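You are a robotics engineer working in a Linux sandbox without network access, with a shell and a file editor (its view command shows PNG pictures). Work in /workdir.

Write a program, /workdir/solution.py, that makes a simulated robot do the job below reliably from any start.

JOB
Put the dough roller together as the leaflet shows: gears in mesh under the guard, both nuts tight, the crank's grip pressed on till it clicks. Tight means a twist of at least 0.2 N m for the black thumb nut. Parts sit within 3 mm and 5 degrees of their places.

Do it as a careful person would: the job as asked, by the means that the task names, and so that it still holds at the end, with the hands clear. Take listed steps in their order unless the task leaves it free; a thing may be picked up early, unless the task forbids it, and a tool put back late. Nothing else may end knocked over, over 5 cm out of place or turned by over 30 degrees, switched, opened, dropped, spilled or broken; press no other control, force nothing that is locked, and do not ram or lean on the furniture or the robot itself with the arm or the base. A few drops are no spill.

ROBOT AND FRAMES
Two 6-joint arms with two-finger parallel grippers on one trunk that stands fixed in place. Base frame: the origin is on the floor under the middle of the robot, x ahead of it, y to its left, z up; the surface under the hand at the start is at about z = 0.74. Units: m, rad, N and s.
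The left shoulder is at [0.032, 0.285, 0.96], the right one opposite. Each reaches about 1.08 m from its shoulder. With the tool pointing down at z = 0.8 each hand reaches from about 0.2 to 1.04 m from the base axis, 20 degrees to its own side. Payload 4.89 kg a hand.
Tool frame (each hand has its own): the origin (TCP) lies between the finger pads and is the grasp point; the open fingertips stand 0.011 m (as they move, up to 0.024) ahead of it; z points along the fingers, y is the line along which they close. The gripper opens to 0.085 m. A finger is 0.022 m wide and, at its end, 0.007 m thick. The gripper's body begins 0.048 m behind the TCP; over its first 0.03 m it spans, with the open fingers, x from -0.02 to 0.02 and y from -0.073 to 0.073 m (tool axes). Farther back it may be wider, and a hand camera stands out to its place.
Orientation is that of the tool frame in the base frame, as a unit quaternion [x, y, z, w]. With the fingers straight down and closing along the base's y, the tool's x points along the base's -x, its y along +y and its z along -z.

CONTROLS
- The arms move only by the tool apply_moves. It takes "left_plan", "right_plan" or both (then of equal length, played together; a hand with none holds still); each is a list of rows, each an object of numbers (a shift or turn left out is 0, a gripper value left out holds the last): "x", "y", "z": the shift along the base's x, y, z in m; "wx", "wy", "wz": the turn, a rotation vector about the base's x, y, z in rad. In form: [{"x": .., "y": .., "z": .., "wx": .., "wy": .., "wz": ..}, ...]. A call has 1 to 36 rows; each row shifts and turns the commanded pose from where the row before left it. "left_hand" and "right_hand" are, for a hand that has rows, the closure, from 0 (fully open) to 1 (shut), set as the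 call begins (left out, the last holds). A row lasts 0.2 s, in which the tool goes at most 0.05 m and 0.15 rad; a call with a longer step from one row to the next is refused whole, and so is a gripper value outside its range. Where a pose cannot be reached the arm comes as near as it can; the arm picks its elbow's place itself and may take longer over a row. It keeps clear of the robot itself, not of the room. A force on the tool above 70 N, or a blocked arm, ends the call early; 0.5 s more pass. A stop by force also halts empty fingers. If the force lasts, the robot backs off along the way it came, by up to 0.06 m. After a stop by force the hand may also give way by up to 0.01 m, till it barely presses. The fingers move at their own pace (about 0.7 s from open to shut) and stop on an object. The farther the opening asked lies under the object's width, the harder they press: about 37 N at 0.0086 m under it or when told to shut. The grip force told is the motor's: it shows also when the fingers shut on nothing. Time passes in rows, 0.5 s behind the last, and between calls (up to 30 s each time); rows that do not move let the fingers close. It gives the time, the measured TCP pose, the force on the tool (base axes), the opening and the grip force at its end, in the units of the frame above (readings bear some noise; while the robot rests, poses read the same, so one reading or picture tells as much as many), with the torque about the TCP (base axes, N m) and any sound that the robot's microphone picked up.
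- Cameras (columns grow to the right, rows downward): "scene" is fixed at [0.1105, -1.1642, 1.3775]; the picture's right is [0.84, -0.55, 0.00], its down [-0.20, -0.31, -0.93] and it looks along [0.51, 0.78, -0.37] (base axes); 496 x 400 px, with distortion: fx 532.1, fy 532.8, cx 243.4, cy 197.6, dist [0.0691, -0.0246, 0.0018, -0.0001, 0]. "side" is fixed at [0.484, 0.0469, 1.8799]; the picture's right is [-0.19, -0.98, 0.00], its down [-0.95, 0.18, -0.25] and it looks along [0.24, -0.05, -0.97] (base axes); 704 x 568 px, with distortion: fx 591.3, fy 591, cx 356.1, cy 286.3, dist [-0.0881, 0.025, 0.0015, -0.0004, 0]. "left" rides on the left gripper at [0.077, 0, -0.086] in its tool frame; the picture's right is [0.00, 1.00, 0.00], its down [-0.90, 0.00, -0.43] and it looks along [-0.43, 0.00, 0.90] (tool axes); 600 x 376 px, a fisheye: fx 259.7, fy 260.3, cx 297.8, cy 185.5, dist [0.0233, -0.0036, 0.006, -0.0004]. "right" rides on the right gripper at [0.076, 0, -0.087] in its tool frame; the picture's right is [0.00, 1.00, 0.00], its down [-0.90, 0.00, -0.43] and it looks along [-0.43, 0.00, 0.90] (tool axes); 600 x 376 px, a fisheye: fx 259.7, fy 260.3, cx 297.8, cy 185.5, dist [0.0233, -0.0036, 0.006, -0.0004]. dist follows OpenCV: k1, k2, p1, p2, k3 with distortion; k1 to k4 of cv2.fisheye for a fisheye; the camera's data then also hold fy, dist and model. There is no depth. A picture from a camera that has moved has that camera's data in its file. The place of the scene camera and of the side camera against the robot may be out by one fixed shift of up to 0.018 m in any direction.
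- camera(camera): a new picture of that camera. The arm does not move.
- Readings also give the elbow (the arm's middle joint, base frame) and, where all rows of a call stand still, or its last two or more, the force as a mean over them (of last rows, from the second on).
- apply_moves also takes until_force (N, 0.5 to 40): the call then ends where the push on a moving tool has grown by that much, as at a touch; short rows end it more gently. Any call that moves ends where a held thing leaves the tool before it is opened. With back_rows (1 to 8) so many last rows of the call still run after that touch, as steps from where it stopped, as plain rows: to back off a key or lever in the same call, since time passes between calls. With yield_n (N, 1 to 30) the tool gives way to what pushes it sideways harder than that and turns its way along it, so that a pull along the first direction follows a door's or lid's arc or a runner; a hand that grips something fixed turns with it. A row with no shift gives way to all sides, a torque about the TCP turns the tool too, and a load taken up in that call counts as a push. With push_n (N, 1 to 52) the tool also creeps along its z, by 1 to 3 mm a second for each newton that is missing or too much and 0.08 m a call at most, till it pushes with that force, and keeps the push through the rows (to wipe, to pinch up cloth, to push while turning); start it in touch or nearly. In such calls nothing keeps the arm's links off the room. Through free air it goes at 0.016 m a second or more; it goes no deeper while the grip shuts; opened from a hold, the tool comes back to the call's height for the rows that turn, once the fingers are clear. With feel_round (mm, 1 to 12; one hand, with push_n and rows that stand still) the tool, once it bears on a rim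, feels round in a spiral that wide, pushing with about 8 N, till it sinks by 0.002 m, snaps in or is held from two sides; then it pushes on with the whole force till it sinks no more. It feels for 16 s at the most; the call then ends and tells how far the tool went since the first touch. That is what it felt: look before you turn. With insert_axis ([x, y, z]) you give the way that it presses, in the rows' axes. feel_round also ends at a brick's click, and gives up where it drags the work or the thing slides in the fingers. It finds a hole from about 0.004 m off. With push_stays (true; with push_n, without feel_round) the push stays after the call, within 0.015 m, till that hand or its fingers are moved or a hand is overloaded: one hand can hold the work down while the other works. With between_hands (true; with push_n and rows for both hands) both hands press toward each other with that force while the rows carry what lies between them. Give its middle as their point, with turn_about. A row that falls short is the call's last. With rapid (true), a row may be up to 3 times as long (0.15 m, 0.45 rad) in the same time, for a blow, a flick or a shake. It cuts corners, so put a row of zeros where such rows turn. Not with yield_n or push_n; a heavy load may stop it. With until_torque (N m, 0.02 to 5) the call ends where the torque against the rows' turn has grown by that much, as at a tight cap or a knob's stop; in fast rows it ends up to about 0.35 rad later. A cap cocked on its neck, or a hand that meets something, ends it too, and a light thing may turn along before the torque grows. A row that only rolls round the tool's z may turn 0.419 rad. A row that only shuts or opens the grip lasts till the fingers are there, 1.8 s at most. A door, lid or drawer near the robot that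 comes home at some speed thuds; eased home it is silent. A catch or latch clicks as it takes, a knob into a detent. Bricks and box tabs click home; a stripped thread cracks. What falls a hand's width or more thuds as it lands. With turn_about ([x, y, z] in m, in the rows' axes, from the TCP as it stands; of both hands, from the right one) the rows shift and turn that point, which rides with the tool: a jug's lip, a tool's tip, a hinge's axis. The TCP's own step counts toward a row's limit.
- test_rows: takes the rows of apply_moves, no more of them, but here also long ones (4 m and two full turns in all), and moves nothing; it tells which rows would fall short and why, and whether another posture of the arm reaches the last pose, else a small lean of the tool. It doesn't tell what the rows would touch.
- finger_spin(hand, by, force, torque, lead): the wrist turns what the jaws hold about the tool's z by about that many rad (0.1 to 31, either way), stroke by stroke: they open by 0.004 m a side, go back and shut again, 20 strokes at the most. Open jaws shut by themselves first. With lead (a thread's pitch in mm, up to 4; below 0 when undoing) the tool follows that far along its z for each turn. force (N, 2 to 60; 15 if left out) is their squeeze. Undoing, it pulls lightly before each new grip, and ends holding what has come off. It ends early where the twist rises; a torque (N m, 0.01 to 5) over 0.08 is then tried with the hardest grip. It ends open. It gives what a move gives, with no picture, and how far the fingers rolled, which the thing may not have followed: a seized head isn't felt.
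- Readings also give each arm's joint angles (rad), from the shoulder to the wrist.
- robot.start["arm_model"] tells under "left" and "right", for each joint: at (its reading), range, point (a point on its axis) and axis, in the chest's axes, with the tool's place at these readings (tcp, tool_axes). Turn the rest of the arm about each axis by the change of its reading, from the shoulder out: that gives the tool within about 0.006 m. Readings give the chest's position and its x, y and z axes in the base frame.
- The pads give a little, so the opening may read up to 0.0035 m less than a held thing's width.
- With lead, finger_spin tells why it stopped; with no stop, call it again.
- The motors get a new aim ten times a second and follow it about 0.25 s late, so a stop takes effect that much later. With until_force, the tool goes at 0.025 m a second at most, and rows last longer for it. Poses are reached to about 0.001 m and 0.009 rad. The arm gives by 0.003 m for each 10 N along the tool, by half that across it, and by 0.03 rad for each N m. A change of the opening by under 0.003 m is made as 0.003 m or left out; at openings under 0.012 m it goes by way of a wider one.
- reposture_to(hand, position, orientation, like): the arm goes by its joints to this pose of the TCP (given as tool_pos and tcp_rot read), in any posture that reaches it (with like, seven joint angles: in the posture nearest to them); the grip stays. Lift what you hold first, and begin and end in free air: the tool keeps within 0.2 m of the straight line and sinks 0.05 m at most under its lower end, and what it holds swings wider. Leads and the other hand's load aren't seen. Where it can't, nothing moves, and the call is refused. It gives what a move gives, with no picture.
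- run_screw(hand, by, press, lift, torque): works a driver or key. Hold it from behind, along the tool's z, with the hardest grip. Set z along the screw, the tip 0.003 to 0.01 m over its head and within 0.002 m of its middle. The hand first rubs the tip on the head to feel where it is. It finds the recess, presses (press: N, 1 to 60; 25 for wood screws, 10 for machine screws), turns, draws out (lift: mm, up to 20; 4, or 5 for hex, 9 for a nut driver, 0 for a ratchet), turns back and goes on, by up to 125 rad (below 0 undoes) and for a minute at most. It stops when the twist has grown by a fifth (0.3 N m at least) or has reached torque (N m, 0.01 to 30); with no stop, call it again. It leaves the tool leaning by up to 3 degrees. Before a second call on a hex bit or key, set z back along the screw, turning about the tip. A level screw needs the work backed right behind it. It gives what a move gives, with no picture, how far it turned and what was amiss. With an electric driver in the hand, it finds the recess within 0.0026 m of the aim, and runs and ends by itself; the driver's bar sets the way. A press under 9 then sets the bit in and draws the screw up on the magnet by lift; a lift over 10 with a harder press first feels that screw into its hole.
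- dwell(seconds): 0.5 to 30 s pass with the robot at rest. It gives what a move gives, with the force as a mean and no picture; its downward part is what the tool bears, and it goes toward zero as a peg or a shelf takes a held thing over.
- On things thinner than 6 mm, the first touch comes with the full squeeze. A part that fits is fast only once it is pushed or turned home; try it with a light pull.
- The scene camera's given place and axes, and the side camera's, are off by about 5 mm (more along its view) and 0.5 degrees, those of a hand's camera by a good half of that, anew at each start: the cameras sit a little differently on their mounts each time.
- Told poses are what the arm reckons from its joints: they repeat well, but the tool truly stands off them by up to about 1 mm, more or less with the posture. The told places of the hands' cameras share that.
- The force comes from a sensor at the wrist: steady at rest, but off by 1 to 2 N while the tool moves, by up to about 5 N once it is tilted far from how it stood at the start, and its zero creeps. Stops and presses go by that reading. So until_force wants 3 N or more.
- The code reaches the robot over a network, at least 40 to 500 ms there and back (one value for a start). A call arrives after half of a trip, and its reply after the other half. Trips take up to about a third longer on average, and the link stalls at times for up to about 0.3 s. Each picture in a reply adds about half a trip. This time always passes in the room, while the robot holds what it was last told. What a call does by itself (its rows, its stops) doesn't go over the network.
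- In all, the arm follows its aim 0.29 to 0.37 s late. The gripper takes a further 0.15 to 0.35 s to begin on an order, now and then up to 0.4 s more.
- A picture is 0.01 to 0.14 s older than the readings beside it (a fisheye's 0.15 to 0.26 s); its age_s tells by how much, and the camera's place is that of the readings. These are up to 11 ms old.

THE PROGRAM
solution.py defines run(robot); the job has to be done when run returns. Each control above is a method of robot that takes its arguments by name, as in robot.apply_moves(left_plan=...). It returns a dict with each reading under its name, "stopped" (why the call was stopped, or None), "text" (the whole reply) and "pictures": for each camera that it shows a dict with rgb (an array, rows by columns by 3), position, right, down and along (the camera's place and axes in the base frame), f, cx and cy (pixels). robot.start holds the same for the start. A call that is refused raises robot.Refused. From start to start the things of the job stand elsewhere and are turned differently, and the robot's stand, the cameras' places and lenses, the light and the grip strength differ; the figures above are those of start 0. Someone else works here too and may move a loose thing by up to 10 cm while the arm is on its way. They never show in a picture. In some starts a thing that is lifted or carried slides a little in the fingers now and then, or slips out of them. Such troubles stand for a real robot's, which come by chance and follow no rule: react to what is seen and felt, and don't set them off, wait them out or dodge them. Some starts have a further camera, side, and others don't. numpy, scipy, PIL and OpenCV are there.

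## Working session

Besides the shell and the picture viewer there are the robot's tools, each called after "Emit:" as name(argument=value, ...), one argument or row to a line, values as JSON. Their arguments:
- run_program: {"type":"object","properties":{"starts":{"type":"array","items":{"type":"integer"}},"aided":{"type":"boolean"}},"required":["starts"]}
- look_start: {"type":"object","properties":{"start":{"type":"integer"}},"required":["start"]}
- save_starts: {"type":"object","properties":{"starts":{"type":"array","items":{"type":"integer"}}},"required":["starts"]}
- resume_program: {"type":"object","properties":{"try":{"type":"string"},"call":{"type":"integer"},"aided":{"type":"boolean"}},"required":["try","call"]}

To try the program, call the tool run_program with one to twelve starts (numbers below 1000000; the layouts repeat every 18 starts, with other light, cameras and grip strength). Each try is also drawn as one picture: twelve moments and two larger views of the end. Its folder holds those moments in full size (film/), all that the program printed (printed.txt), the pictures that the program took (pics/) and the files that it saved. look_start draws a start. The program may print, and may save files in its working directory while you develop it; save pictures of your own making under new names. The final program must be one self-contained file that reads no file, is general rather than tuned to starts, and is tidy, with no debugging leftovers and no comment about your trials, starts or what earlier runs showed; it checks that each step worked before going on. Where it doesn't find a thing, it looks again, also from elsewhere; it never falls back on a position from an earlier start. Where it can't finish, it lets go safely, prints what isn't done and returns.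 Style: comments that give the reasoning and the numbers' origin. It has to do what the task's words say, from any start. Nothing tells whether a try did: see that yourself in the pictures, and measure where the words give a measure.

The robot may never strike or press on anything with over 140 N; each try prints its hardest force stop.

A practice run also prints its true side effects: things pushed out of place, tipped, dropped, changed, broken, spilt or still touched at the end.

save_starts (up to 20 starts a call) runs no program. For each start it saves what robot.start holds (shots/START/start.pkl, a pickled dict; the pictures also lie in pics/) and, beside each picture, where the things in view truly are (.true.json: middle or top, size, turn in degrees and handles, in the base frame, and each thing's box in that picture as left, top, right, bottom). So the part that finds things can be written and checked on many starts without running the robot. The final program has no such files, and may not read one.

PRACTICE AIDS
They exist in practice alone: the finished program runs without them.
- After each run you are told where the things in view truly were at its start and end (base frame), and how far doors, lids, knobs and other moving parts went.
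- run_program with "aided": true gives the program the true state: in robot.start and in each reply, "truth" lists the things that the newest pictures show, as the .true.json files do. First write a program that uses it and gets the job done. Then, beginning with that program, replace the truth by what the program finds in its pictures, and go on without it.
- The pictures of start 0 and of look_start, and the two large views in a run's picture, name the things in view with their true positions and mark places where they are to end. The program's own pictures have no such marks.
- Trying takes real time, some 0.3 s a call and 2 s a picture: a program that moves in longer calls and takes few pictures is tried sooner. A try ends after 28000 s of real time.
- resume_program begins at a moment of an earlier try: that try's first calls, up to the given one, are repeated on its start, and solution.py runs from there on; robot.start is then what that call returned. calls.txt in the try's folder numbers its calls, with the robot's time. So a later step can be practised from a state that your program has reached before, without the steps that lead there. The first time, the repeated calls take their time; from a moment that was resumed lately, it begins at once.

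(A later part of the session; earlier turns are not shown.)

View /workdir/dev/side0.png

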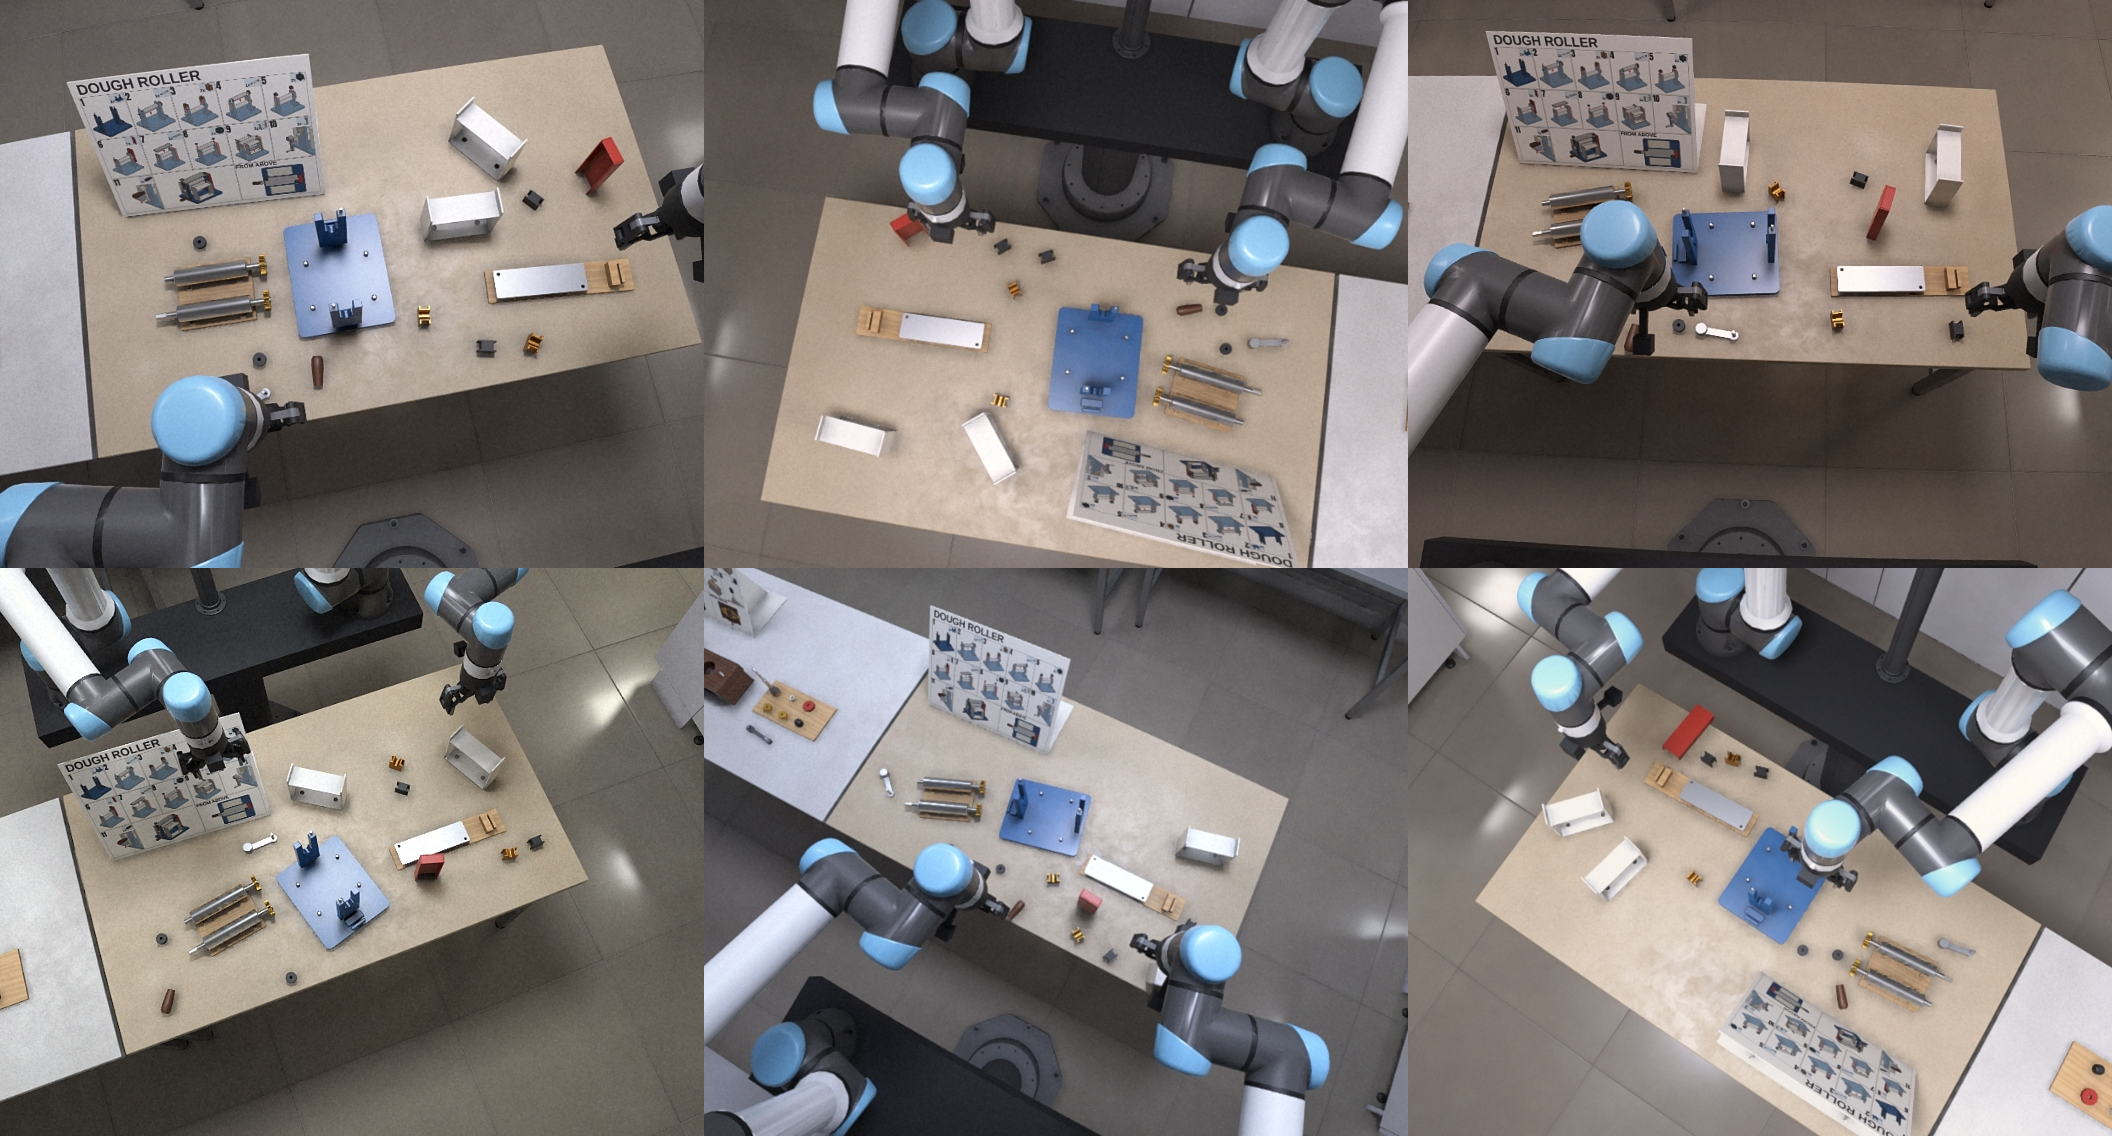

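View /workdir/dev/side1.png

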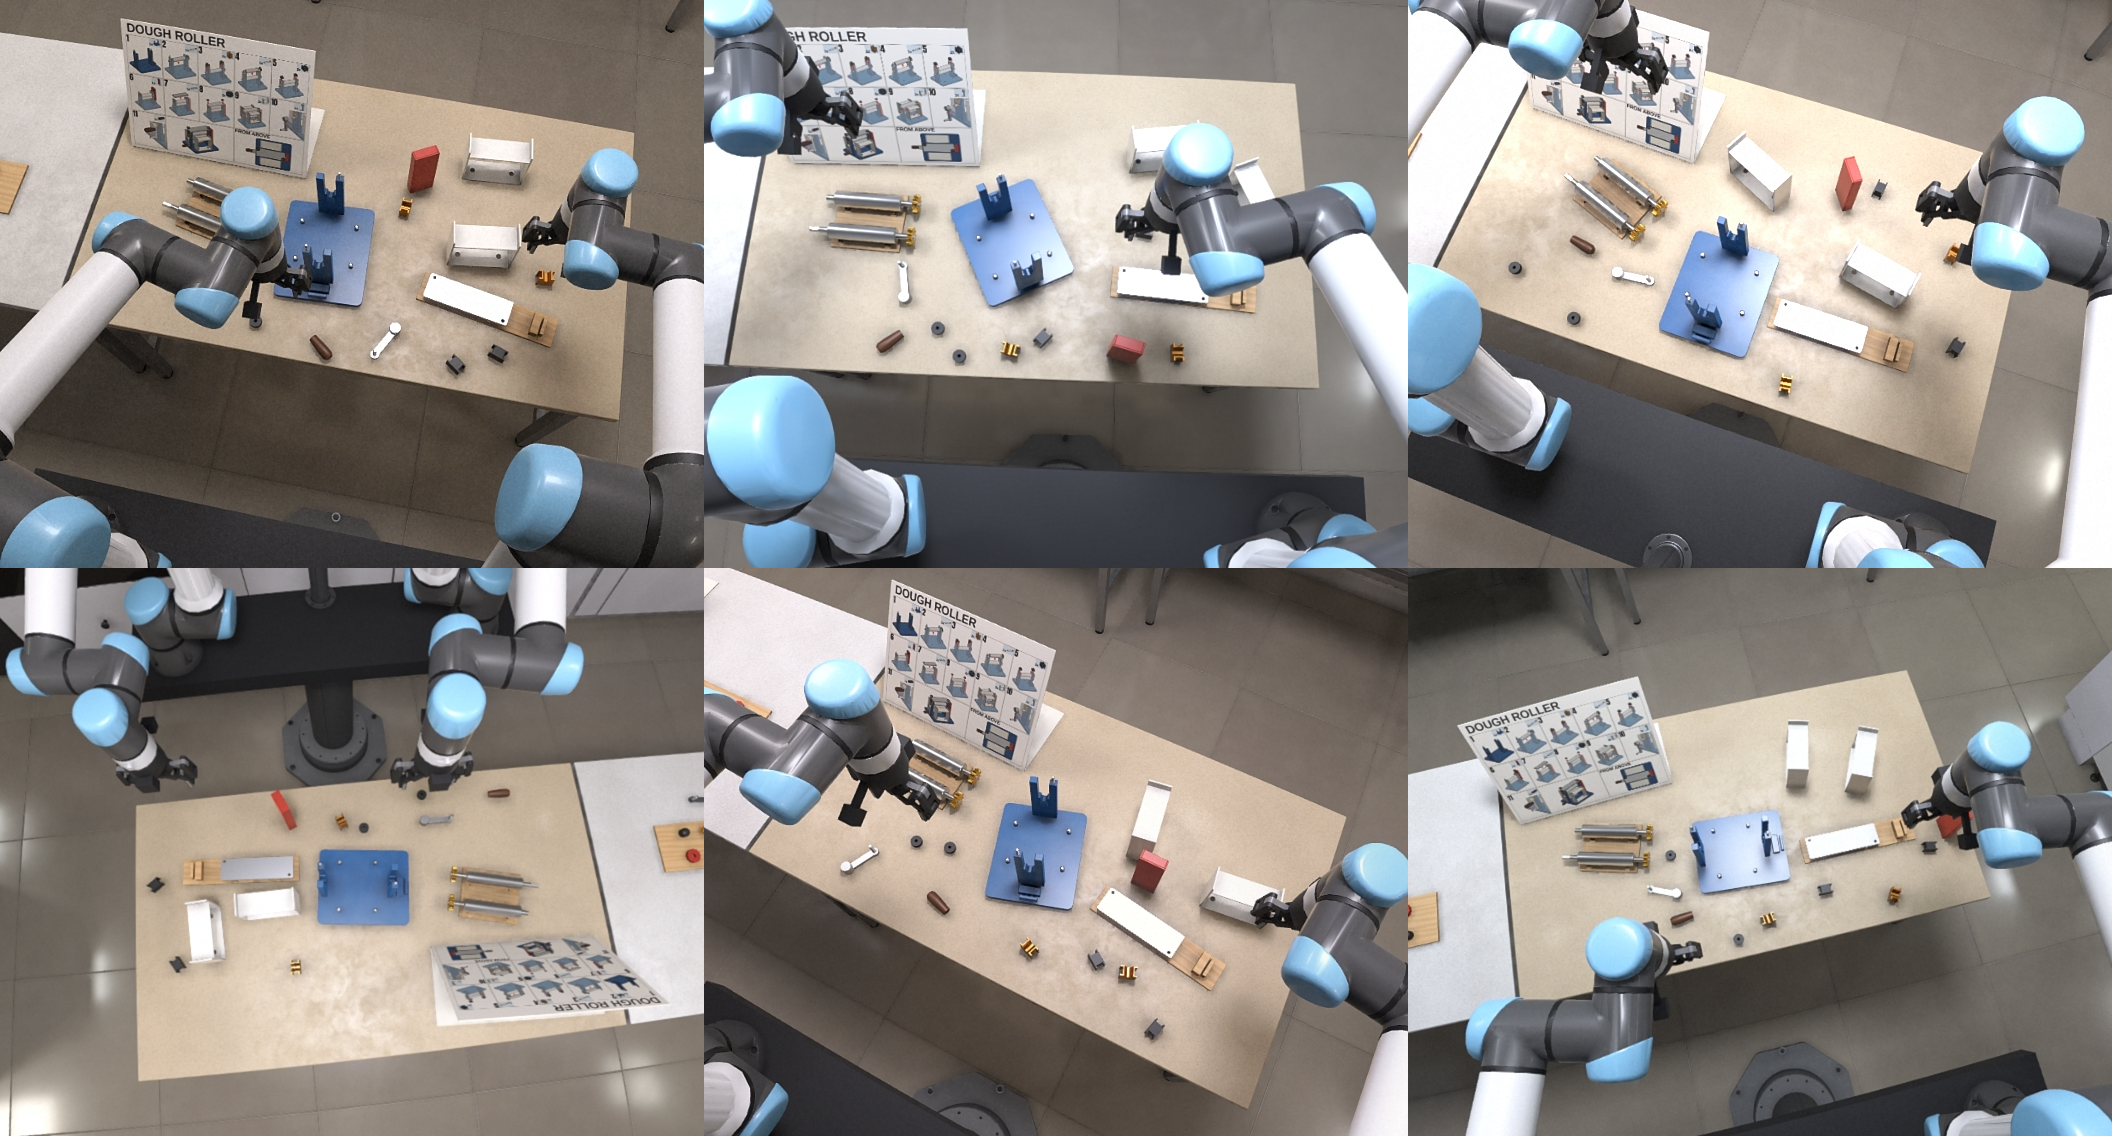

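View /workdir/dev/side2.png

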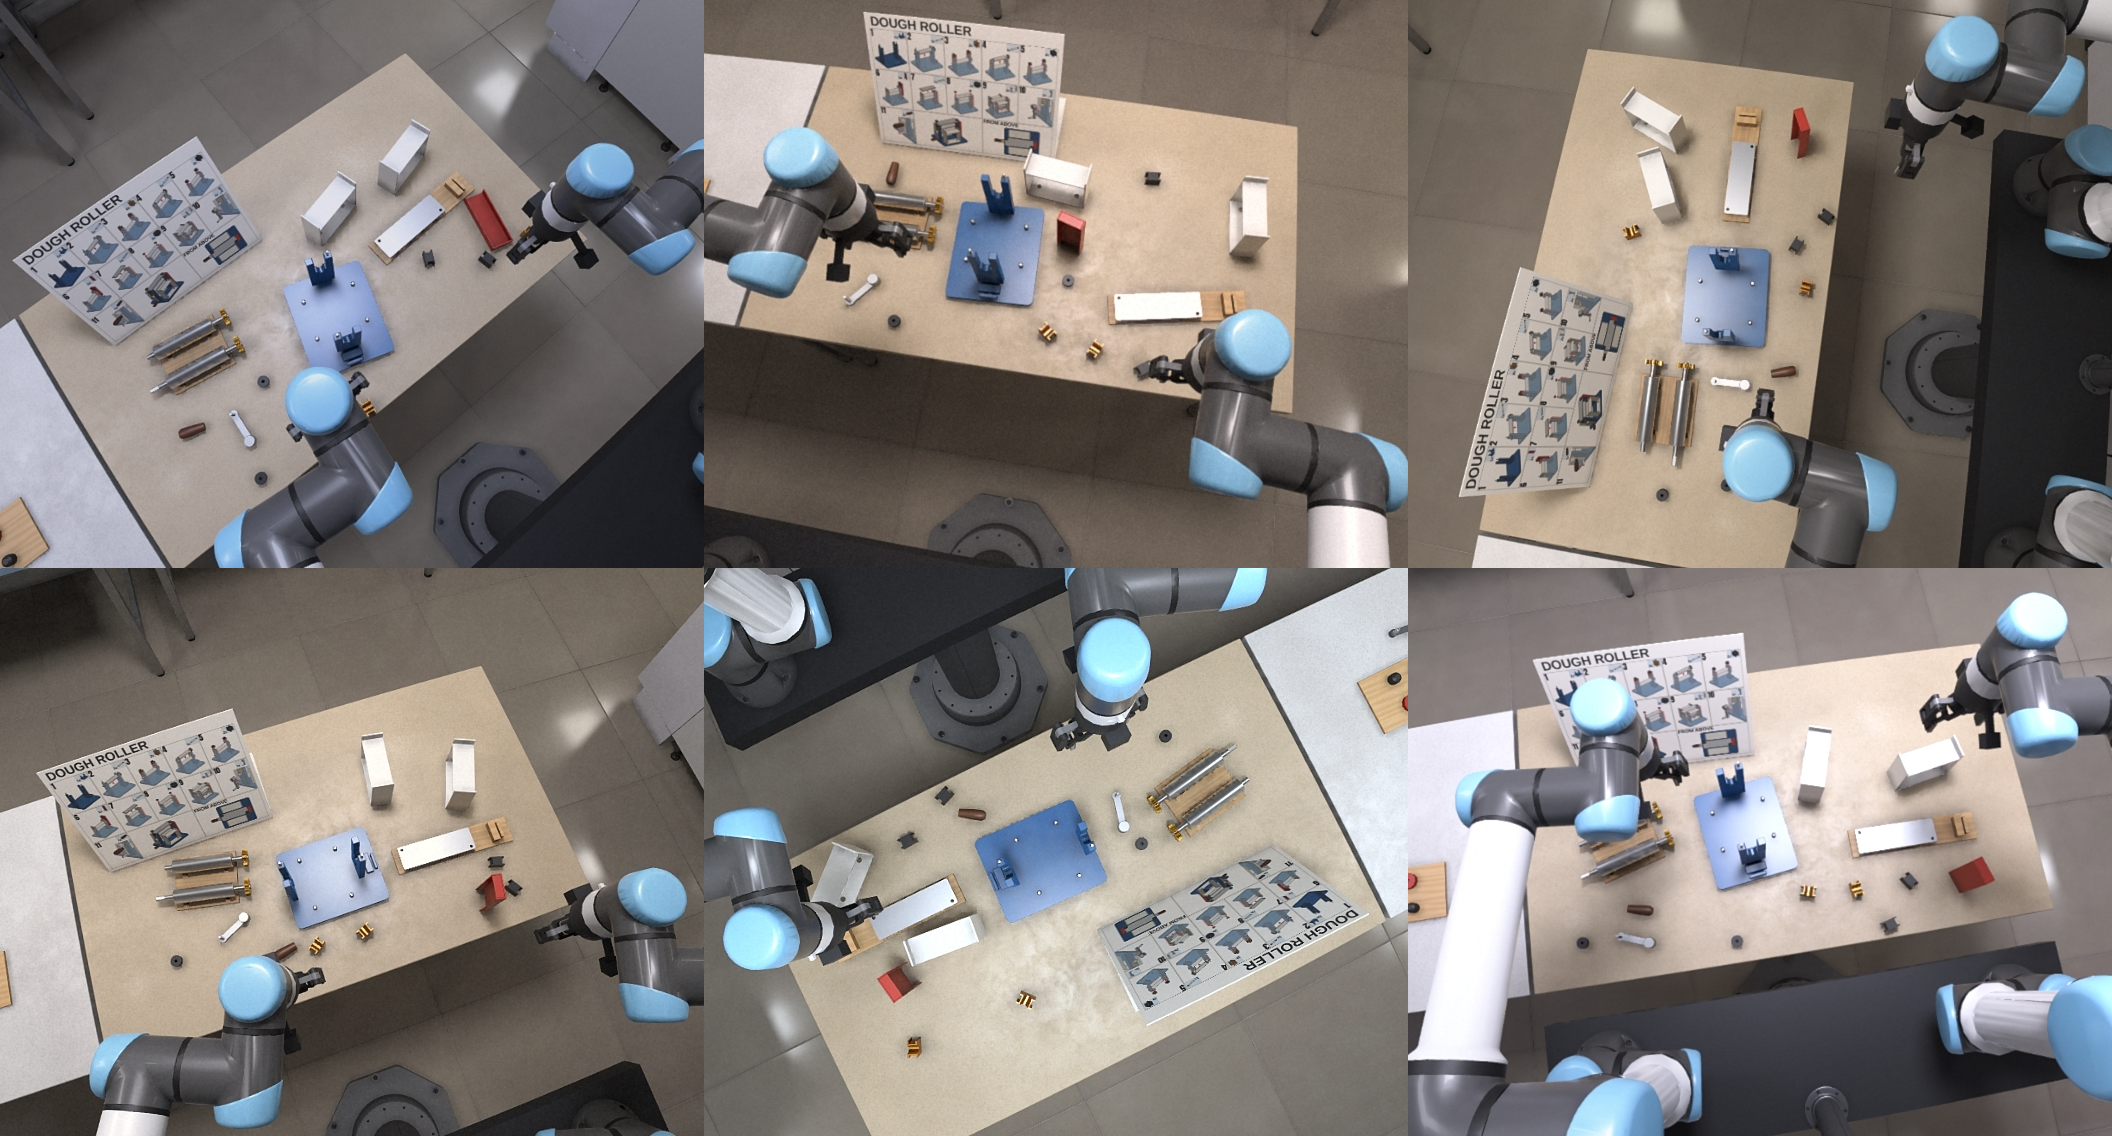

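```bash
cd /workdir; cat > dev/truth.py <<'E'
import json,glob,numpy as np
def things(i):
    out=[]
    for c in ['side','scene','left','right']:
        try: d=json.load(open(f'/workdir/shots/{i}/pics/000_{c}.true.json'))
        except Exception: continue
        for t in d['things']:
            if not any(o['name']==t['name'] and o['centre']==t['centre'] for o in out): out.append(t)
    return sorted(out,key=lambda t:t['name'])
if __name__=='__main__':
    T=[things(i) for i in range(18)]
    names=sorted({t['name'] for x in T for t in x})
    for n in names:
        print(n,{tuple(t['size']) for x in T for t in x if t['name']==n},{k for x in T for t in x if t['name']==n for k in t}-{'name','centre','size','yaw','tilt','foot_top_z','box'})
        print('   ',' | '.join(f"{i}:"+';'.join(f"{t['centre'][0]:.2f},{t['centre'][1]:.2f},{t['yaw']:.0f}"+(f",t{t['tilt']}" if t['tilt'] else '') for t in x if t['name']==n) for i,x in enumerate(T)))
    print([[t['foot_top_z'] for t in x if 'frame' in t['name']] for x in T])
E
python3 dev/truth.py
```

```text
beech parts board {(0.3, 0.066, 0.028), (0.15, 0.13, 0.017)} set()
    0:0.71,-0.40,-95 | 1:0.65,-0.36,-89 | 2:0.71,-0.34,-88 | 3: | 4:0.77,-0.09,-90 | 5:0.46,-0.23,-86 | 6:0.66,-0.26,-100 | 7:0.52,-0.23,-94 | 8: | 9:0.69,-0.28,-94 | 10:0.67,-0.21,-99 | 11:0.76,-0.31,-90 | 12:0.82,-0.22,-86 | 13:0.72,-0.34,-79 | 14:0.85,0.21,-87 | 15:0.76,-0.37,-92 | 16:0.65,-0.40,-91 | 17:0.54,0.35,-74
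black keeper block {(0.021, 0.035, 0.026)} set()
    0:0.60,-0.22,166;0.88,-0.39,-50 | 1:0.45,-0.12,26;0.44,-0.22,39 | 2:0.60,-0.45,-86;0.95,-0.25,159 | 3:0.88,0.56,1;0.63,0.30,142 | 4:0.57,-0.12,-114;0.74,-0.27,-99 | 5:0.37,-0.27,178;0.33,-0.14,19 | 6:0.57,-0.29,161;0.53,-0.21,-36 | 7:0.64,-0.15,171;0.41,0.06,-132 | 8:0.75,-0.17,-98;0.47,-0.41,74 | 9:0.91,-0.44,-59;0.71,-0.49,-144 | 10:0.56,-0.12,-35;0.49,-0.28,-106 | 11:0.65,-0.19,178;0.69,-0.48,169 | 12:0.73,-0.16,63;0.64,-0.26,-80 | 13:1.02,-0.26,-175;0.57,-0.28,-146 | 14:0.62,-0.20,156;0.56,-0.28,-119 | 15:0.61,-0.46,-59;0.69,-0.45,164 | 16:0.51,-0.30,2;0.46,-0.19,-159 | 17:0.26,-0.21,-165;0.35,-0.28,122
black thumb nut {(0.026, 0.026, 0.015)} set()
    0:0.92,0.30,-135;0.66,0.21,-103 | 1:0.51,0.29,2;0.59,0.31,175 | 2:0.59,0.13,-31;0.63,0.38,173 | 3:0.79,-0.39,79;0.98,-0.12,103 | 4:0.65,0.26,51;0.63,0.41,86 | 5:0.65,0.18,95;0.61,0.26,163 | 6:0.54,0.22,-62;0.57,0.39,-81 | 7:0.37,0.22,170;0.42,0.27,66 | 8:0.33,0.52,64;0.27,0.35,152 | 9:0.54,0.21,-163;0.61,0.05,-166 | 10:0.64,0.28,130;0.62,0.35,-126 | 11:0.82,0.17,22;0.57,0.04,171 | 12:0.74,0.32,-110;0.58,0.44,-66 | 13:0.59,0.25,137;0.74,-0.10,85 | 14:0.69,0.35,-6;0.83,0.40,64 | 15:0.71,0.34,137;0.58,0.11,151 | 16:0.56,0.29,59;0.74,0.14,-178 | 17:0.33,0.47,33;0.28,0.13,74
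blue roller frame {(0.228, 0.19, 0.187)} set()
    0:0.80,0.03,-1 | 1:0.67,0.03,2 | 2:0.76,0.04,94 | 3:0.82,0.04,16 | 4:0.84,0.22,102 | 5:0.55,0.04,-1 | 6:0.73,0.11,-177 | 7:0.61,0.13,26 | 8:0.42,0.08,180 | 9:0.77,0.03,83 | 10:0.72,0.10,-163 | 11:0.79,-0.01,-94 | 12:0.75,0.10,163 | 13:0.78,0.06,-178 | 14:0.76,-0.06,-85 | 15:0.78,-0.06,-89 | 16:0.68,-0.07,-93 | 17:0.52,0.07,-173
bronze bearing block {(0.021, 0.035, 0.036)} set()
    0:0.59,-0.31,-124;0.68,-0.11,-99 | 1:0.78,-0.17,173;0.54,-0.18,126 | 2:0.62,-0.20,-82;0.91,-0.07,129 | 3:0.56,0.32,137;0.89,0.49,-15 | 4:0.58,-0.01,148;0.69,0.11,30 | 5:0.34,-0.22,-167;0.64,-0.13,-8 | 6:0.75,-0.37,5;0.86,-0.05,-96 | 7:0.39,-0.21,-89;0.39,0.12,-12 | 8:0.28,-0.10,97;0.66,-0.36,78 | 9:0.59,-0.01,109;0.95,-0.15,89 | 10:0.57,-0.19,19;0.52,0.01,159 | 11:0.60,-0.04,7;0.59,-0.35,-121 | 12:0.55,0.17,82;0.62,-0.39,91 | 13:0.62,-0.08,-38;0.60,-0.18,65 | 14:1.01,-0.18,-64;0.58,-0.10,173 | 15:0.63,-0.09,-158;0.64,0.02,37 | 16:0.92,-0.23,-51;0.91,-0.48,-113 | 17:0.36,-0.04,161;0.35,-0.15,96
leaflet {(0.42, 0.193, 0.265)} set()
    0: | 1: | 2: | 3:0.47,-0.24,87 | 4: | 5: | 6: | 7: | 8:0.79,0.45,-93 | 9: | 10: | 11: | 12: | 13: | 14: | 15: | 16: | 17:
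long drive roller {(0.041, 0.041, 0.224)} set()
    0:0.77,0.28,64,t90 | 1:0.67,0.28,57,t90 | 2:0.80,0.35,77,t90 | 3:0.83,-0.22,-105,t90 | 4:0.73,0.49,87,t90 | 5:0.54,0.40,72,t90 | 6:0.74,0.37,53,t90 | 7:0.61,0.44,63,t90 | 8:0.52,0.39,45,t90 | 9:0.79,0.36,52,t90 | 10:0.75,0.42,62,t90 | 11:0.84,0.33,51,t90 | 12:0.85,0.41,56,t90 | 13:0.79,0.31,66,t90 | 14:0.82,0.22,68,t90 | 15:0.84,0.23,54,t90 | 16:0.66,0.30,75,t90 | 17:0.50,0.35,82,t90
red gear guard {(0.022, 0.055, 0.147)} set()
    0:0.91,-0.51,-80 | 1:0.45,-0.42,-140 | 2:0.83,-0.28,73 | 3:0.86,0.27,163 | 4:0.66,-0.00,174 | 5:0.33,-0.36,177,t90 | 6:0.93,-0.07,-151 | 7:0.38,-0.10,165 | 8:0.71,-0.10,124 | 9:0.57,-0.14,-65 | 10:0.76,-0.14,179 | 11:0.73,-0.54,91 | 12:0.72,-0.34,60,t90 | 13:0.82,-0.10,-17 | 14:0.65,-0.45,-155 | 15:0.61,-0.39,-103 | 16:0.77,-0.43,-81 | 17:0.33,-0.39,106
roller crank {(0.089, 0.024, 0.04)} set()
    0:0.58,0.24,114 | 1:0.57,0.40,-79 | 2:0.58,0.05,82 | 3:0.64,-0.09,-87 | 4:0.72,0.69,47 | 5:0.45,0.49,-76 | 6:0.55,-0.06,-28 | 7:0.52,0.34,-170 | 8:0.40,0.27,95 | 9:0.61,0.24,-91 | 10:0.53,0.44,153 | 11:0.73,0.20,-113 | 12:0.69,0.41,177 | 13:0.65,0.34,-38 | 14:0.72,0.13,-178 | 15:0.74,0.19,-64 | 16:0.66,0.13,-15 | 17:0.32,0.35,-111
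short top roller {(0.04, 0.04, 0.201)} set()
    0:0.84,0.27,67,t90 | 1:0.73,0.26,60,t90 | 2:0.88,0.35,79,t90 | 3:0.76,-0.22,-102,t90 | 4:0.80,0.51,90,t90 | 5:0.61,0.40,75,t90 | 6:0.81,0.34,56,t90 | 7:0.69,0.42,65,t90 | 8:0.58,0.35,48,t90 | 9:0.86,0.33,54,t90 | 10:0.82,0.41,65,t90 | 11:0.91,0.30,53,t90 | 12:0.92,0.39,59,t90 | 13:0.87,0.30,68,t90 | 14:0.89,0.21,71,t90 | 15:0.91,0.21,57,t90 | 16:0.73,0.30,78,t90 | 17:0.57,0.35,84,t90
top plate {(0.184, 0.056, 0.008)} set()
    0:0.71,-0.35,-95 | 1:0.65,-0.32,-89 | 2:0.71,-0.29,-88 | 3:0.80,0.32,90 | 4:0.77,-0.05,-90 | 5:0.46,-0.18,-86 | 6:0.67,-0.21,-100 | 7:0.53,-0.18,-94 | 8:0.42,-0.14,-90 | 9:0.69,-0.23,-94 | 10:0.67,-0.17,-99 | 11:0.76,-0.27,-90 | 12:0.82,-0.17,-86 | 13:0.71,-0.30,-79 | 14:0.77,-0.34,-87 | 15:0.76,-0.32,-92 | 16:0.65,-0.35,-91 | 17:0.46,-0.27,-90
walnut crank grip {(0.023, 0.023, 0.056)} set()
    0:0.62,0.11,172,t86 | 1:0.52,0.22,108,t86 | 2:0.56,0.22,-9,t86 | 3:0.94,-0.41,149,t86 | 4:0.56,0.16,167,t86 | 5:0.69,0.32,-139,t86 | 6:0.51,0.07,50,t86 | 7:0.39,0.36,-50,t86 | 8:0.43,0.40,77,t86 | 9:0.56,0.42,-93,t86 | 10:0.52,0.23,-108,t86 | 11:0.66,0.17,-82,t86 | 12:0.75,0.50,-108,t86 | 13:0.94,0.34,3,t86 | 14:0.61,0.09,17,t86 | 15:0.65,0.09,-78,t86 | 16:0.52,-0.16,-124,t86 | 17:0.38,0.33,75,t86
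white dough table {(0.138, 0.052, 0.117)} set()
    0:0.86,-0.22,-93;1.01,-0.31,37 | 1:0.88,-0.17,38;0.90,-0.45,-95 | 2:0.98,0.03,-2;0.96,-0.43,175 | 3:0.57,0.09,-123;0.63,0.50,-154 | 4:0.95,-0.22,103;0.59,-0.29,102 | 5:0.73,-0.29,169;0.67,-0.44,-40 | 6:0.79,-0.22,98;1.00,-0.23,-85 | 7:0.81,-0.18,-82;0.70,-0.37,24 | 8:0.69,0.09,-117;0.55,-0.21,-102 | 9:0.79,-0.20,-90;0.85,-0.36,3 | 10:0.87,-0.09,8;0.80,-0.33,-83 | 11:1.00,-0.20,166;0.94,-0.36,-24 | 12:0.96,-0.04,105;0.96,-0.26,-73 | 13:0.95,-0.05,83;0.93,-0.47,3 | 14:0.95,-0.28,-64;0.99,-0.44,-24 | 15:0.99,-0.25,171;0.91,-0.44,-23 | 16:0.73,-0.31,-96;0.53,-0.45,131 | 17:0.64,-0.10,162;0.60,-0.35,-80
[[[0.74, 0.927]], [[0.74, 0.927]], [[0.74, 0.927]], [[0.74, 0.927]], [[0.74, 0.927]], [[0.74, 0.927]], [[0.74, 0.927]], [[0.74, 0.927]], [[0.74, 0.927]], [[0.74, 0.927]], [[0.74, 0.927]], [[0.74, 0.927]], [[0.74, 0.927]], [[0.74, 0.927]], [[0.74, 0.927]], [[0.74, 0.927]], [[0.74, 0.927]], [[0.74, 0.927]]]
```

```bash
cd /workdir; cat > dev/lib0.py <<'E'
import numpy as np, cv2, pickle, time
from scipy.spatial.transform import Rotation as Rot

def unit(v):
    v=np.asarray(v,float); return v/np.linalg.norm(v)
def rz(a): return Rot.from_rotvec([0,0,a]).as_matrix()
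DOWN=np.diag([-1.,1.,-1.])
CAMP=np.array([0.077,0,-0.086]); CAMR=np.array([[0,1,0],[-.902,0,-.431],[-.431,0,.902]]).T
def look_pose(campos,target,up=(0,0,1)):
    al=unit(np.array(target)-campos); r=unit(np.cross(al,up)); d=np.cross(al,r)
    C=np.stack([r,d,al],1); R=Rot.from_matrix(C@CAMR.T).as_matrix()
    return np.array(campos)-R@CAMP,R
class Bot:
    def __init__(s,robot):
        s.r=robot; s.last=robot.start
        s.cmd={h:s.pose(h) for h in('left','right')}
        s.n=0
    def pose(s,h): return np.array(s.last[h+'_tool_pos']),Rot.from_quat(s.last[h+'_tcp_rot']).as_matrix()
    def go(s,h,p=None,R=None,step=0.045,turn=0.14,grip=None,extra=0,**kw):
        p0,R0=s.cmd[h]; p=p0 if p is None else np.array(p,float); R=R0 if R is None else R
        w=Rot.from_matrix(R@R0.T).as_rotvec(); d=p-p0
        n=max(1,int(np.ceil(max(np.linalg.norm(d)/step,np.linalg.norm(w)/turn))))
        rows=[dict(zip(['x','y','z','wx','wy','wz'],map(float,np.r_[d,w]/n))) for _ in range(n)]+[{'x':0.}]*extra
        while rows:
            a={h+'_plan':rows[:36]}; rows=rows[36:]
            if grip is not None:a[h+'_hand']=grip
            s.last=s.r.apply_moves(**a,**kw)
            if s.last['stopped']:
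                print('stopped',s.last['stopped']); s.cmd[h]=s.pose(h); return s.last
        s.cmd[h]=(p,R); return s.last
    def shot(s,c,name):
        r=s.r.camera(camera=c); p=r['pictures'][c]
        pickle.dump((p,{k:v for k,v in r.items() if k!='pictures'}),open(name+'.pkl','wb'))
        cv2.imwrite(name+'.png',p['rgb'][...,::-1]); return p
E
cat > dev/cam.py <<'E'
import numpy as np, cv2
def project(p,X):
    X=np.asarray(X,float); C=np.stack([p['right'],p['down'],p['along']]); Y=(X-p['position'])@C.T
    k=p['dist']
    if p['model']=='fisheye':
        r=np.hypot(Y[...,0],Y[...,1])+1e-12; t=np.arctan2(r,Y[...,2]); t2=t*t
        s=t*(1+t2*(k[0]+t2*(k[1]+t2*(k[2]+t2*k[3]))))/r; x,y=Y[...,0]*s,Y[...,1]*s
    else:
        a,b=Y[...,0]/Y[...,2],Y[...,1]/Y[...,2]; r2=a*a+b*b; s=1+r2*(k[0]+r2*(k[1]+r2*k[4]))
        x=a*s+2*k[2]*a*b+k[3]*(r2+2*a*a); y=b*s+k[2]*(r2+2*b*b)+2*k[3]*a*b
    return np.stack([p['cx']+p['f']*x,p['cy']+p['fy']*y],-1)
def ray(p,uv):
    uv=np.asarray(uv,float).reshape(-1,1,2); K=np.array([[p['f'],0,p['cx']],[0,p['fy'],p['cy']],[0,0,1]])
    n=(cv2.fisheye.undistortPoints(uv,K,np.array(p['dist'])) if p['model']=='fisheye' else cv2.undistortPoints(uv,K,np.array(p['dist'])))[:,0]
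    d=np.c_[n,np.ones(len(n))]@np.stack([p['right'],p['down'],p['along']]); return d/np.linalg.norm(d,axis=1)[:,None]
def onz(p,uv,z):
    d=ray(p,uv); return p['position']+d*((z-p['position'][2])/d[:,2])[:,None]
E
cd dev; python3 -c "
from cam import *
import pickle
s=pickle.load(open('../shots/0/start.pkl','rb'));p=s['pictures']['side']
print(onz(p,[[122,215],[325,195]],0.742)); print(onz(p,[[68,83],[309,55]],1.005))
"
```

```text
[[1.01183025 0.44324128 0.742     ]
 [0.9747308  0.01997586 0.742     ]]
[[1.15503407 0.42831624 1.005     ]
 [1.12488917 0.00868442 1.005     ]]
```

```bash
cd /workdir; cat dev/lib0.py > solution.py; cat >> solution.py <<'E'
def run(robot):
    b=Bot(robot)
    A=np.array([1.012,0.443,0.742]);B=np.array([0.975,0.02,0.742]);T=np.array([1.155,0.428,1.005])
    ex=unit(B-A); ey=T-A; ey=unit(ey-ex*(ey@ex)); n=np.cross(ex,ey)
    print(n)
    z=-n; x=ey; R=np.stack([x,np.cross(z,x),z],1)
    b.go('left',[0.7,0.3,1.1])
    b.go('left',[0.85,0.3,1.05],R)
    print(b.last['text'], b.last['pictures'].keys())
    k=0
    for v,us in((0.17,(0.05,0.13,0.21,0.29,0.37)),(0.10,(0.35,0.29,0.21,0.13,0.05)),(0.04,(0.05,0.15,0.25))):
        for u in us:
            b.go('left',A+ex*u+ey*v+n*0.045,R,extra=2)
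            b.shot('left',f'leaf{k:02d}');k+=1
    b.go('left',[0.8,0.3,1.05])
    b.shot('left',f'leaf{k:02d}')
E
```

```text
(no output)
```

Emit:
run_program(
  starts=[0],
  aided=true,
)

```text
start 0: the program ran to its end; ended at 40 s after 30 calls; force stops 0; side effects: none; picture: runs/002_start0/film.png
truly, at the start (base frame, m): blue roller frame middle [0.799, 0.034, 0.833], turned -1.0 degrees; long drive roller middle [0.77, 0.283, 0.769], turned 64.0 degrees; short top roller middle [0.842, 0.27, 0.769], turned 67.0 degrees; top plate middle [0.711, -0.354, 0.76], turned -95.0 degrees; red gear guard middle [0.906, -0.511, 0.813], turned -80.0 degrees; bronze bearing block middle [0.593, -0.309, 0.758], turned -124.0 degrees; black keeper block middle [0.605, -0.22, 0.753], turned 166.0 degrees; white dough table middle [0.859, -0.218, 0.798], turned -93.0 degrees; bronze bearing block middle [0.683, -0.113, 0.758], turned -99.0 degrees; black keeper block middle [0.881, -0.387, 0.753], turned -50.0 degrees; white dough table middle [1.008, -0.308, 0.798], turned 37.0 degrees; roller crank middle [0.581, 0.243, 0.76], turned 114.0 degrees; black thumb nut middle [0.915, 0.297, 0.747], turned -135.0 degrees; black thumb nut middle [0.66, 0.212, 0.747], turned -103.0 degrees; walnut crank grip middle [0.619, 0.106, 0.751], turned 172.0 degrees; beech parts board middle [0.707, -0.399, 0.754], turned -95.0 degrees
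truly, at the end (base frame, m): blue roller frame middle [0.799, 0.034, 0.833], turned -1.0 degrees; long drive roller middle [0.77, 0.283, 0.769], turned 64.0 degrees; short top roller middle [0.842, 0.27, 0.769], turned 67.0 degrees; top plate middle [0.711, -0.354, 0.76], turned -95.0 degrees; red gear guard middle [0.906, -0.511, 0.813], turned -80.0 degrees; bronze bearing block middle [0.593, -0.309, 0.758], turned -124.0 degrees; black keeper block middle [0.605, -0.22, 0.753], turned 166.0 degrees; white dough table middle [0.859, -0.218, 0.798], turned -93.0 degrees; bronze bearing block middle [0.683, -0.113, 0.758], turned -99.0 degrees; black keeper block middle [0.881, -0.387, 0.753], turned -50.0 degrees; white dough table middle [1.008, -0.308, 0.798], turned 37.0 degrees; roller crank middle [0.581, 0.243, 0.76], turned 114.0 degrees; black thumb nut middle [0.915, 0.297, 0.747], turned -135.0 degrees; black thumb nut middle [0.66, 0.212, 0.747], turned -103.0 degrees; walnut crank grip middle [0.619, 0.106, 0.751], turned 172.0 degrees; beech parts board middle [0.806, 0.279, 0.748], turned -92.0 degrees
[-0.87412478  0.07646009  0.47964542]
clock: 7.1
left_tool_pos: [0.8496, 0.3004, 1.0496]
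left_tcp_rot: [0.86, -0.042, 0.509, 0.02]
left_wrist_force: [-1.7, -2.0, 3.0]
left_moment: [0.17, 0.24, 0.25]
left_grip_width: 0.0851
left_finger_force: 0.0
left_joint angles: [-0.058, 0.539, 0.0, 1.712, 3.314, 1.443, 3.061]
left_elbow: [0.278, 0.426, 1.3249]
right_tool_pos: [0.6834, -0.4197, 1.0762]
right_tcp_rot: [0.001, 1.0, 0.0, 0.0]
right_wrist_force: [-0.7, -0.3, 0.5]
right_moment: [0.03, -0.09, 0.0]
right_grip_width: 0.0851
right_finger_force: 0.1
right_joint angles: [-0.216, 0.286, 0.0, 1.41, 1.696, 1.571, -0.215]
right_elbow: [0.1791, -0.439, 1.368]
left joints allow a turn about the tool's z of: [6.109, 0.0]
chest position: [0.0001, -0.0, 0.96]
chest axes: [[1.0, -0.0001, 0.0], [0.0001, 1.0, 0.0001], [0.0, -0.0001, 1.0]] dict_keys([])
```

```bash
cd /workdir; ls runs/002_start0 runs/002_start0/*/; cat runs/002_start0/calls.txt | head; cd runs/002_start0; python3 -c "
import cv2,numpy as np,glob
f=sorted(glob.glob('**/leaf*.png',recursive=True));print(f)
ims=[cv2.imread(x) for x in f]
cv2.imwrite('/workdir/dev/m.png',np.vstack([np.hstack(ims[r*3:r*3+3]) for r in range(4)]))
"
```

```text
runs/002_start0:
calls.txt
film
film.png
leaf00.pkl
leaf00.png
leaf01.pkl
leaf01.png
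leaf02.pkl
leaf02.png
leaf03.pkl
leaf03.png
leaf04.pkl
leaf04.png
leaf05.pkl
leaf05.png
leaf06.pkl
leaf06.png
leaf07.pkl
leaf07.png
leaf08.pkl
leaf08.png
leaf09.pkl
leaf09.png
leaf10.pkl
leaf10.png
leaf11.pkl
leaf11.png
leaf12.pkl
leaf12.png
leaf13.pkl
leaf13.png
pics
printed.txt
solution.py

runs/002_start0/film/:
00_0s.png
01_7s.png
02_7s.png
03_14s.png
04_21s.png
05_21s.png
06_27s.png
07_27s.png
08_34s.png
09_39s.png
10_39s.png
11_40s.png

runs/002_start0/pics/:
000_left.json
000_left.png
000_right.json
000_right.png
000_scene.json
000_scene.png
000_side.json
000_side.png
005_left.json
005_left.png
007_left.json
007_left.png
010_left.json
010_left.png
012_left.json
012_left.png
014_left.json
014_left.png
017_left.json
017_left.png
019_left.json
019_left.png
021_left.json
021_left.png
024_left.json
024_left.png
026_left.json
026_left.png
028_left.json
028_left.png
031_left.json
031_left.png
033_left.json
033_left.png
036_left.json
036_left.png
1 1.8 s apply_moves
2 7.1 s apply_moves
3 9.6 s apply_moves
4 9.9 s camera
5 11.7 s apply_moves
6 12.0 s camera
7 14.3 s apply_moves
8 14.6 s camera
9 16.1 s apply_moves
10 16.4 s camera
['leaf00.png', 'leaf01.png', 'leaf02.png', 'leaf03.png', 'leaf04.png', 'leaf05.png', 'leaf06.png', 'leaf07.png', 'leaf08.png', 'leaf09.png', 'leaf10.png', 'leaf11.png', 'leaf12.png', 'leaf13.png']
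```

View /workdir/dev/m.png

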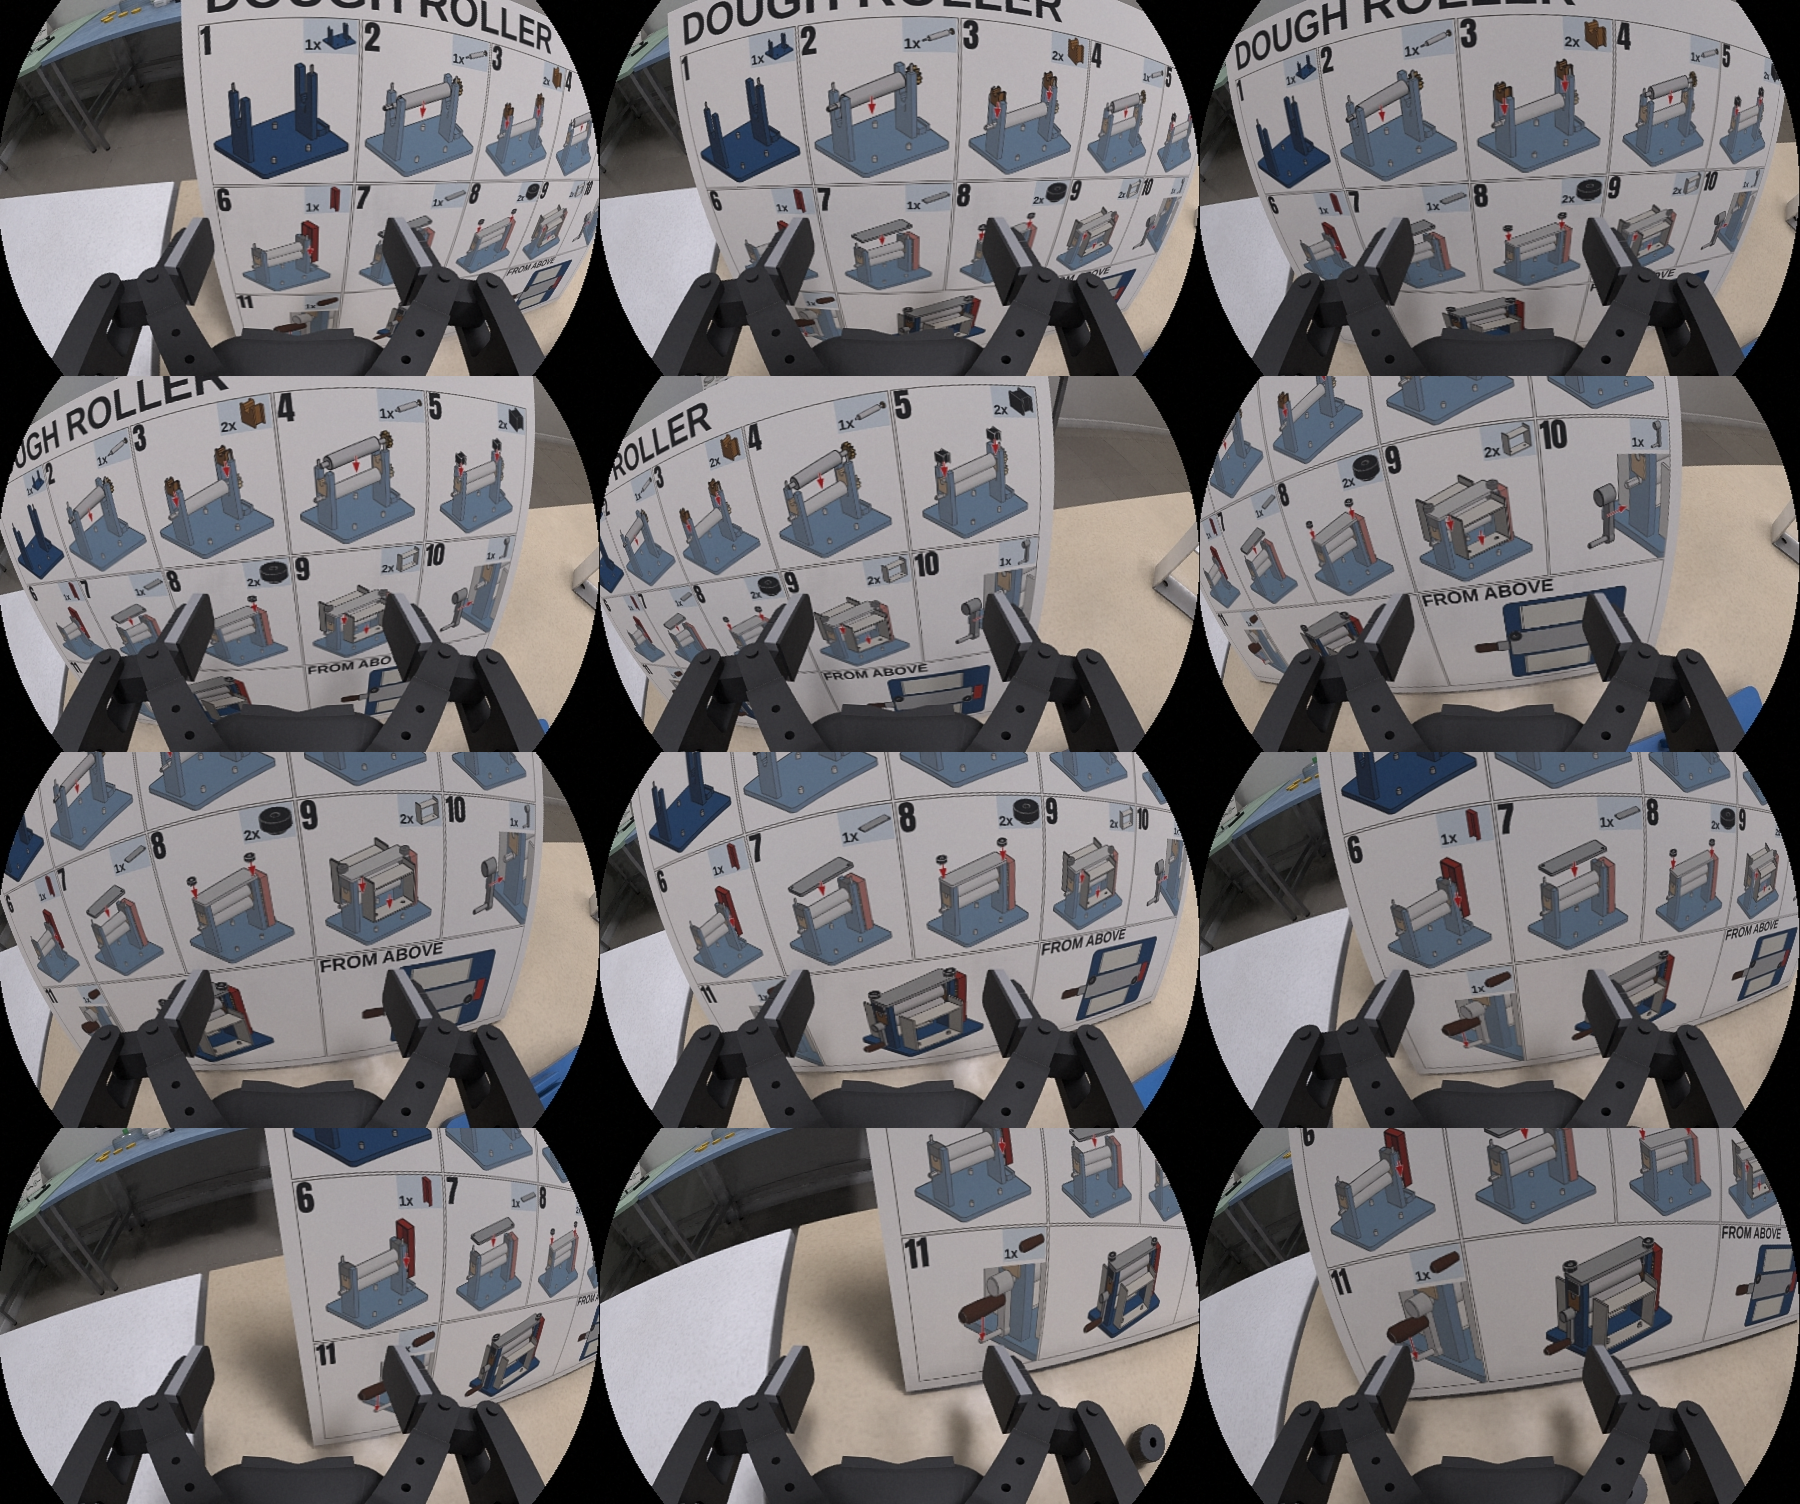

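```bash
cd /workdir/runs/002_start0; python3 -c "
import cv2,numpy as np
def c(i,x,y,w=190,h=170): 
    im=cv2.imread(f'leaf{i:02d}.png')[y:y+h,x:x+w]; return cv2.convertScaleAbs(cv2.resize(im,(570,510),interpolation=cv2.INTER_CUBIC),alpha=1.35)
L=[c(0,190,20),c(1,195,15),c(2,230,15),c(3,260,10),c(4,280,5),c(9,295,50),c(8,290,45),c(7,290,45),c(5,190,30),c(5,320,30),c(10,290,90),c(11,320,90)]
cv2.imwrite('/workdir/dev/m.png',np.vstack([np.hstack(L[r*3:r*3+3]) for r in range(2)]))
cv2.imwrite('/workdir/dev/m2.png',np.vstack([np.hstack(L[r*3:r*3+3]) for r in range(2,4)]))
"
```

```text
(no output)
```

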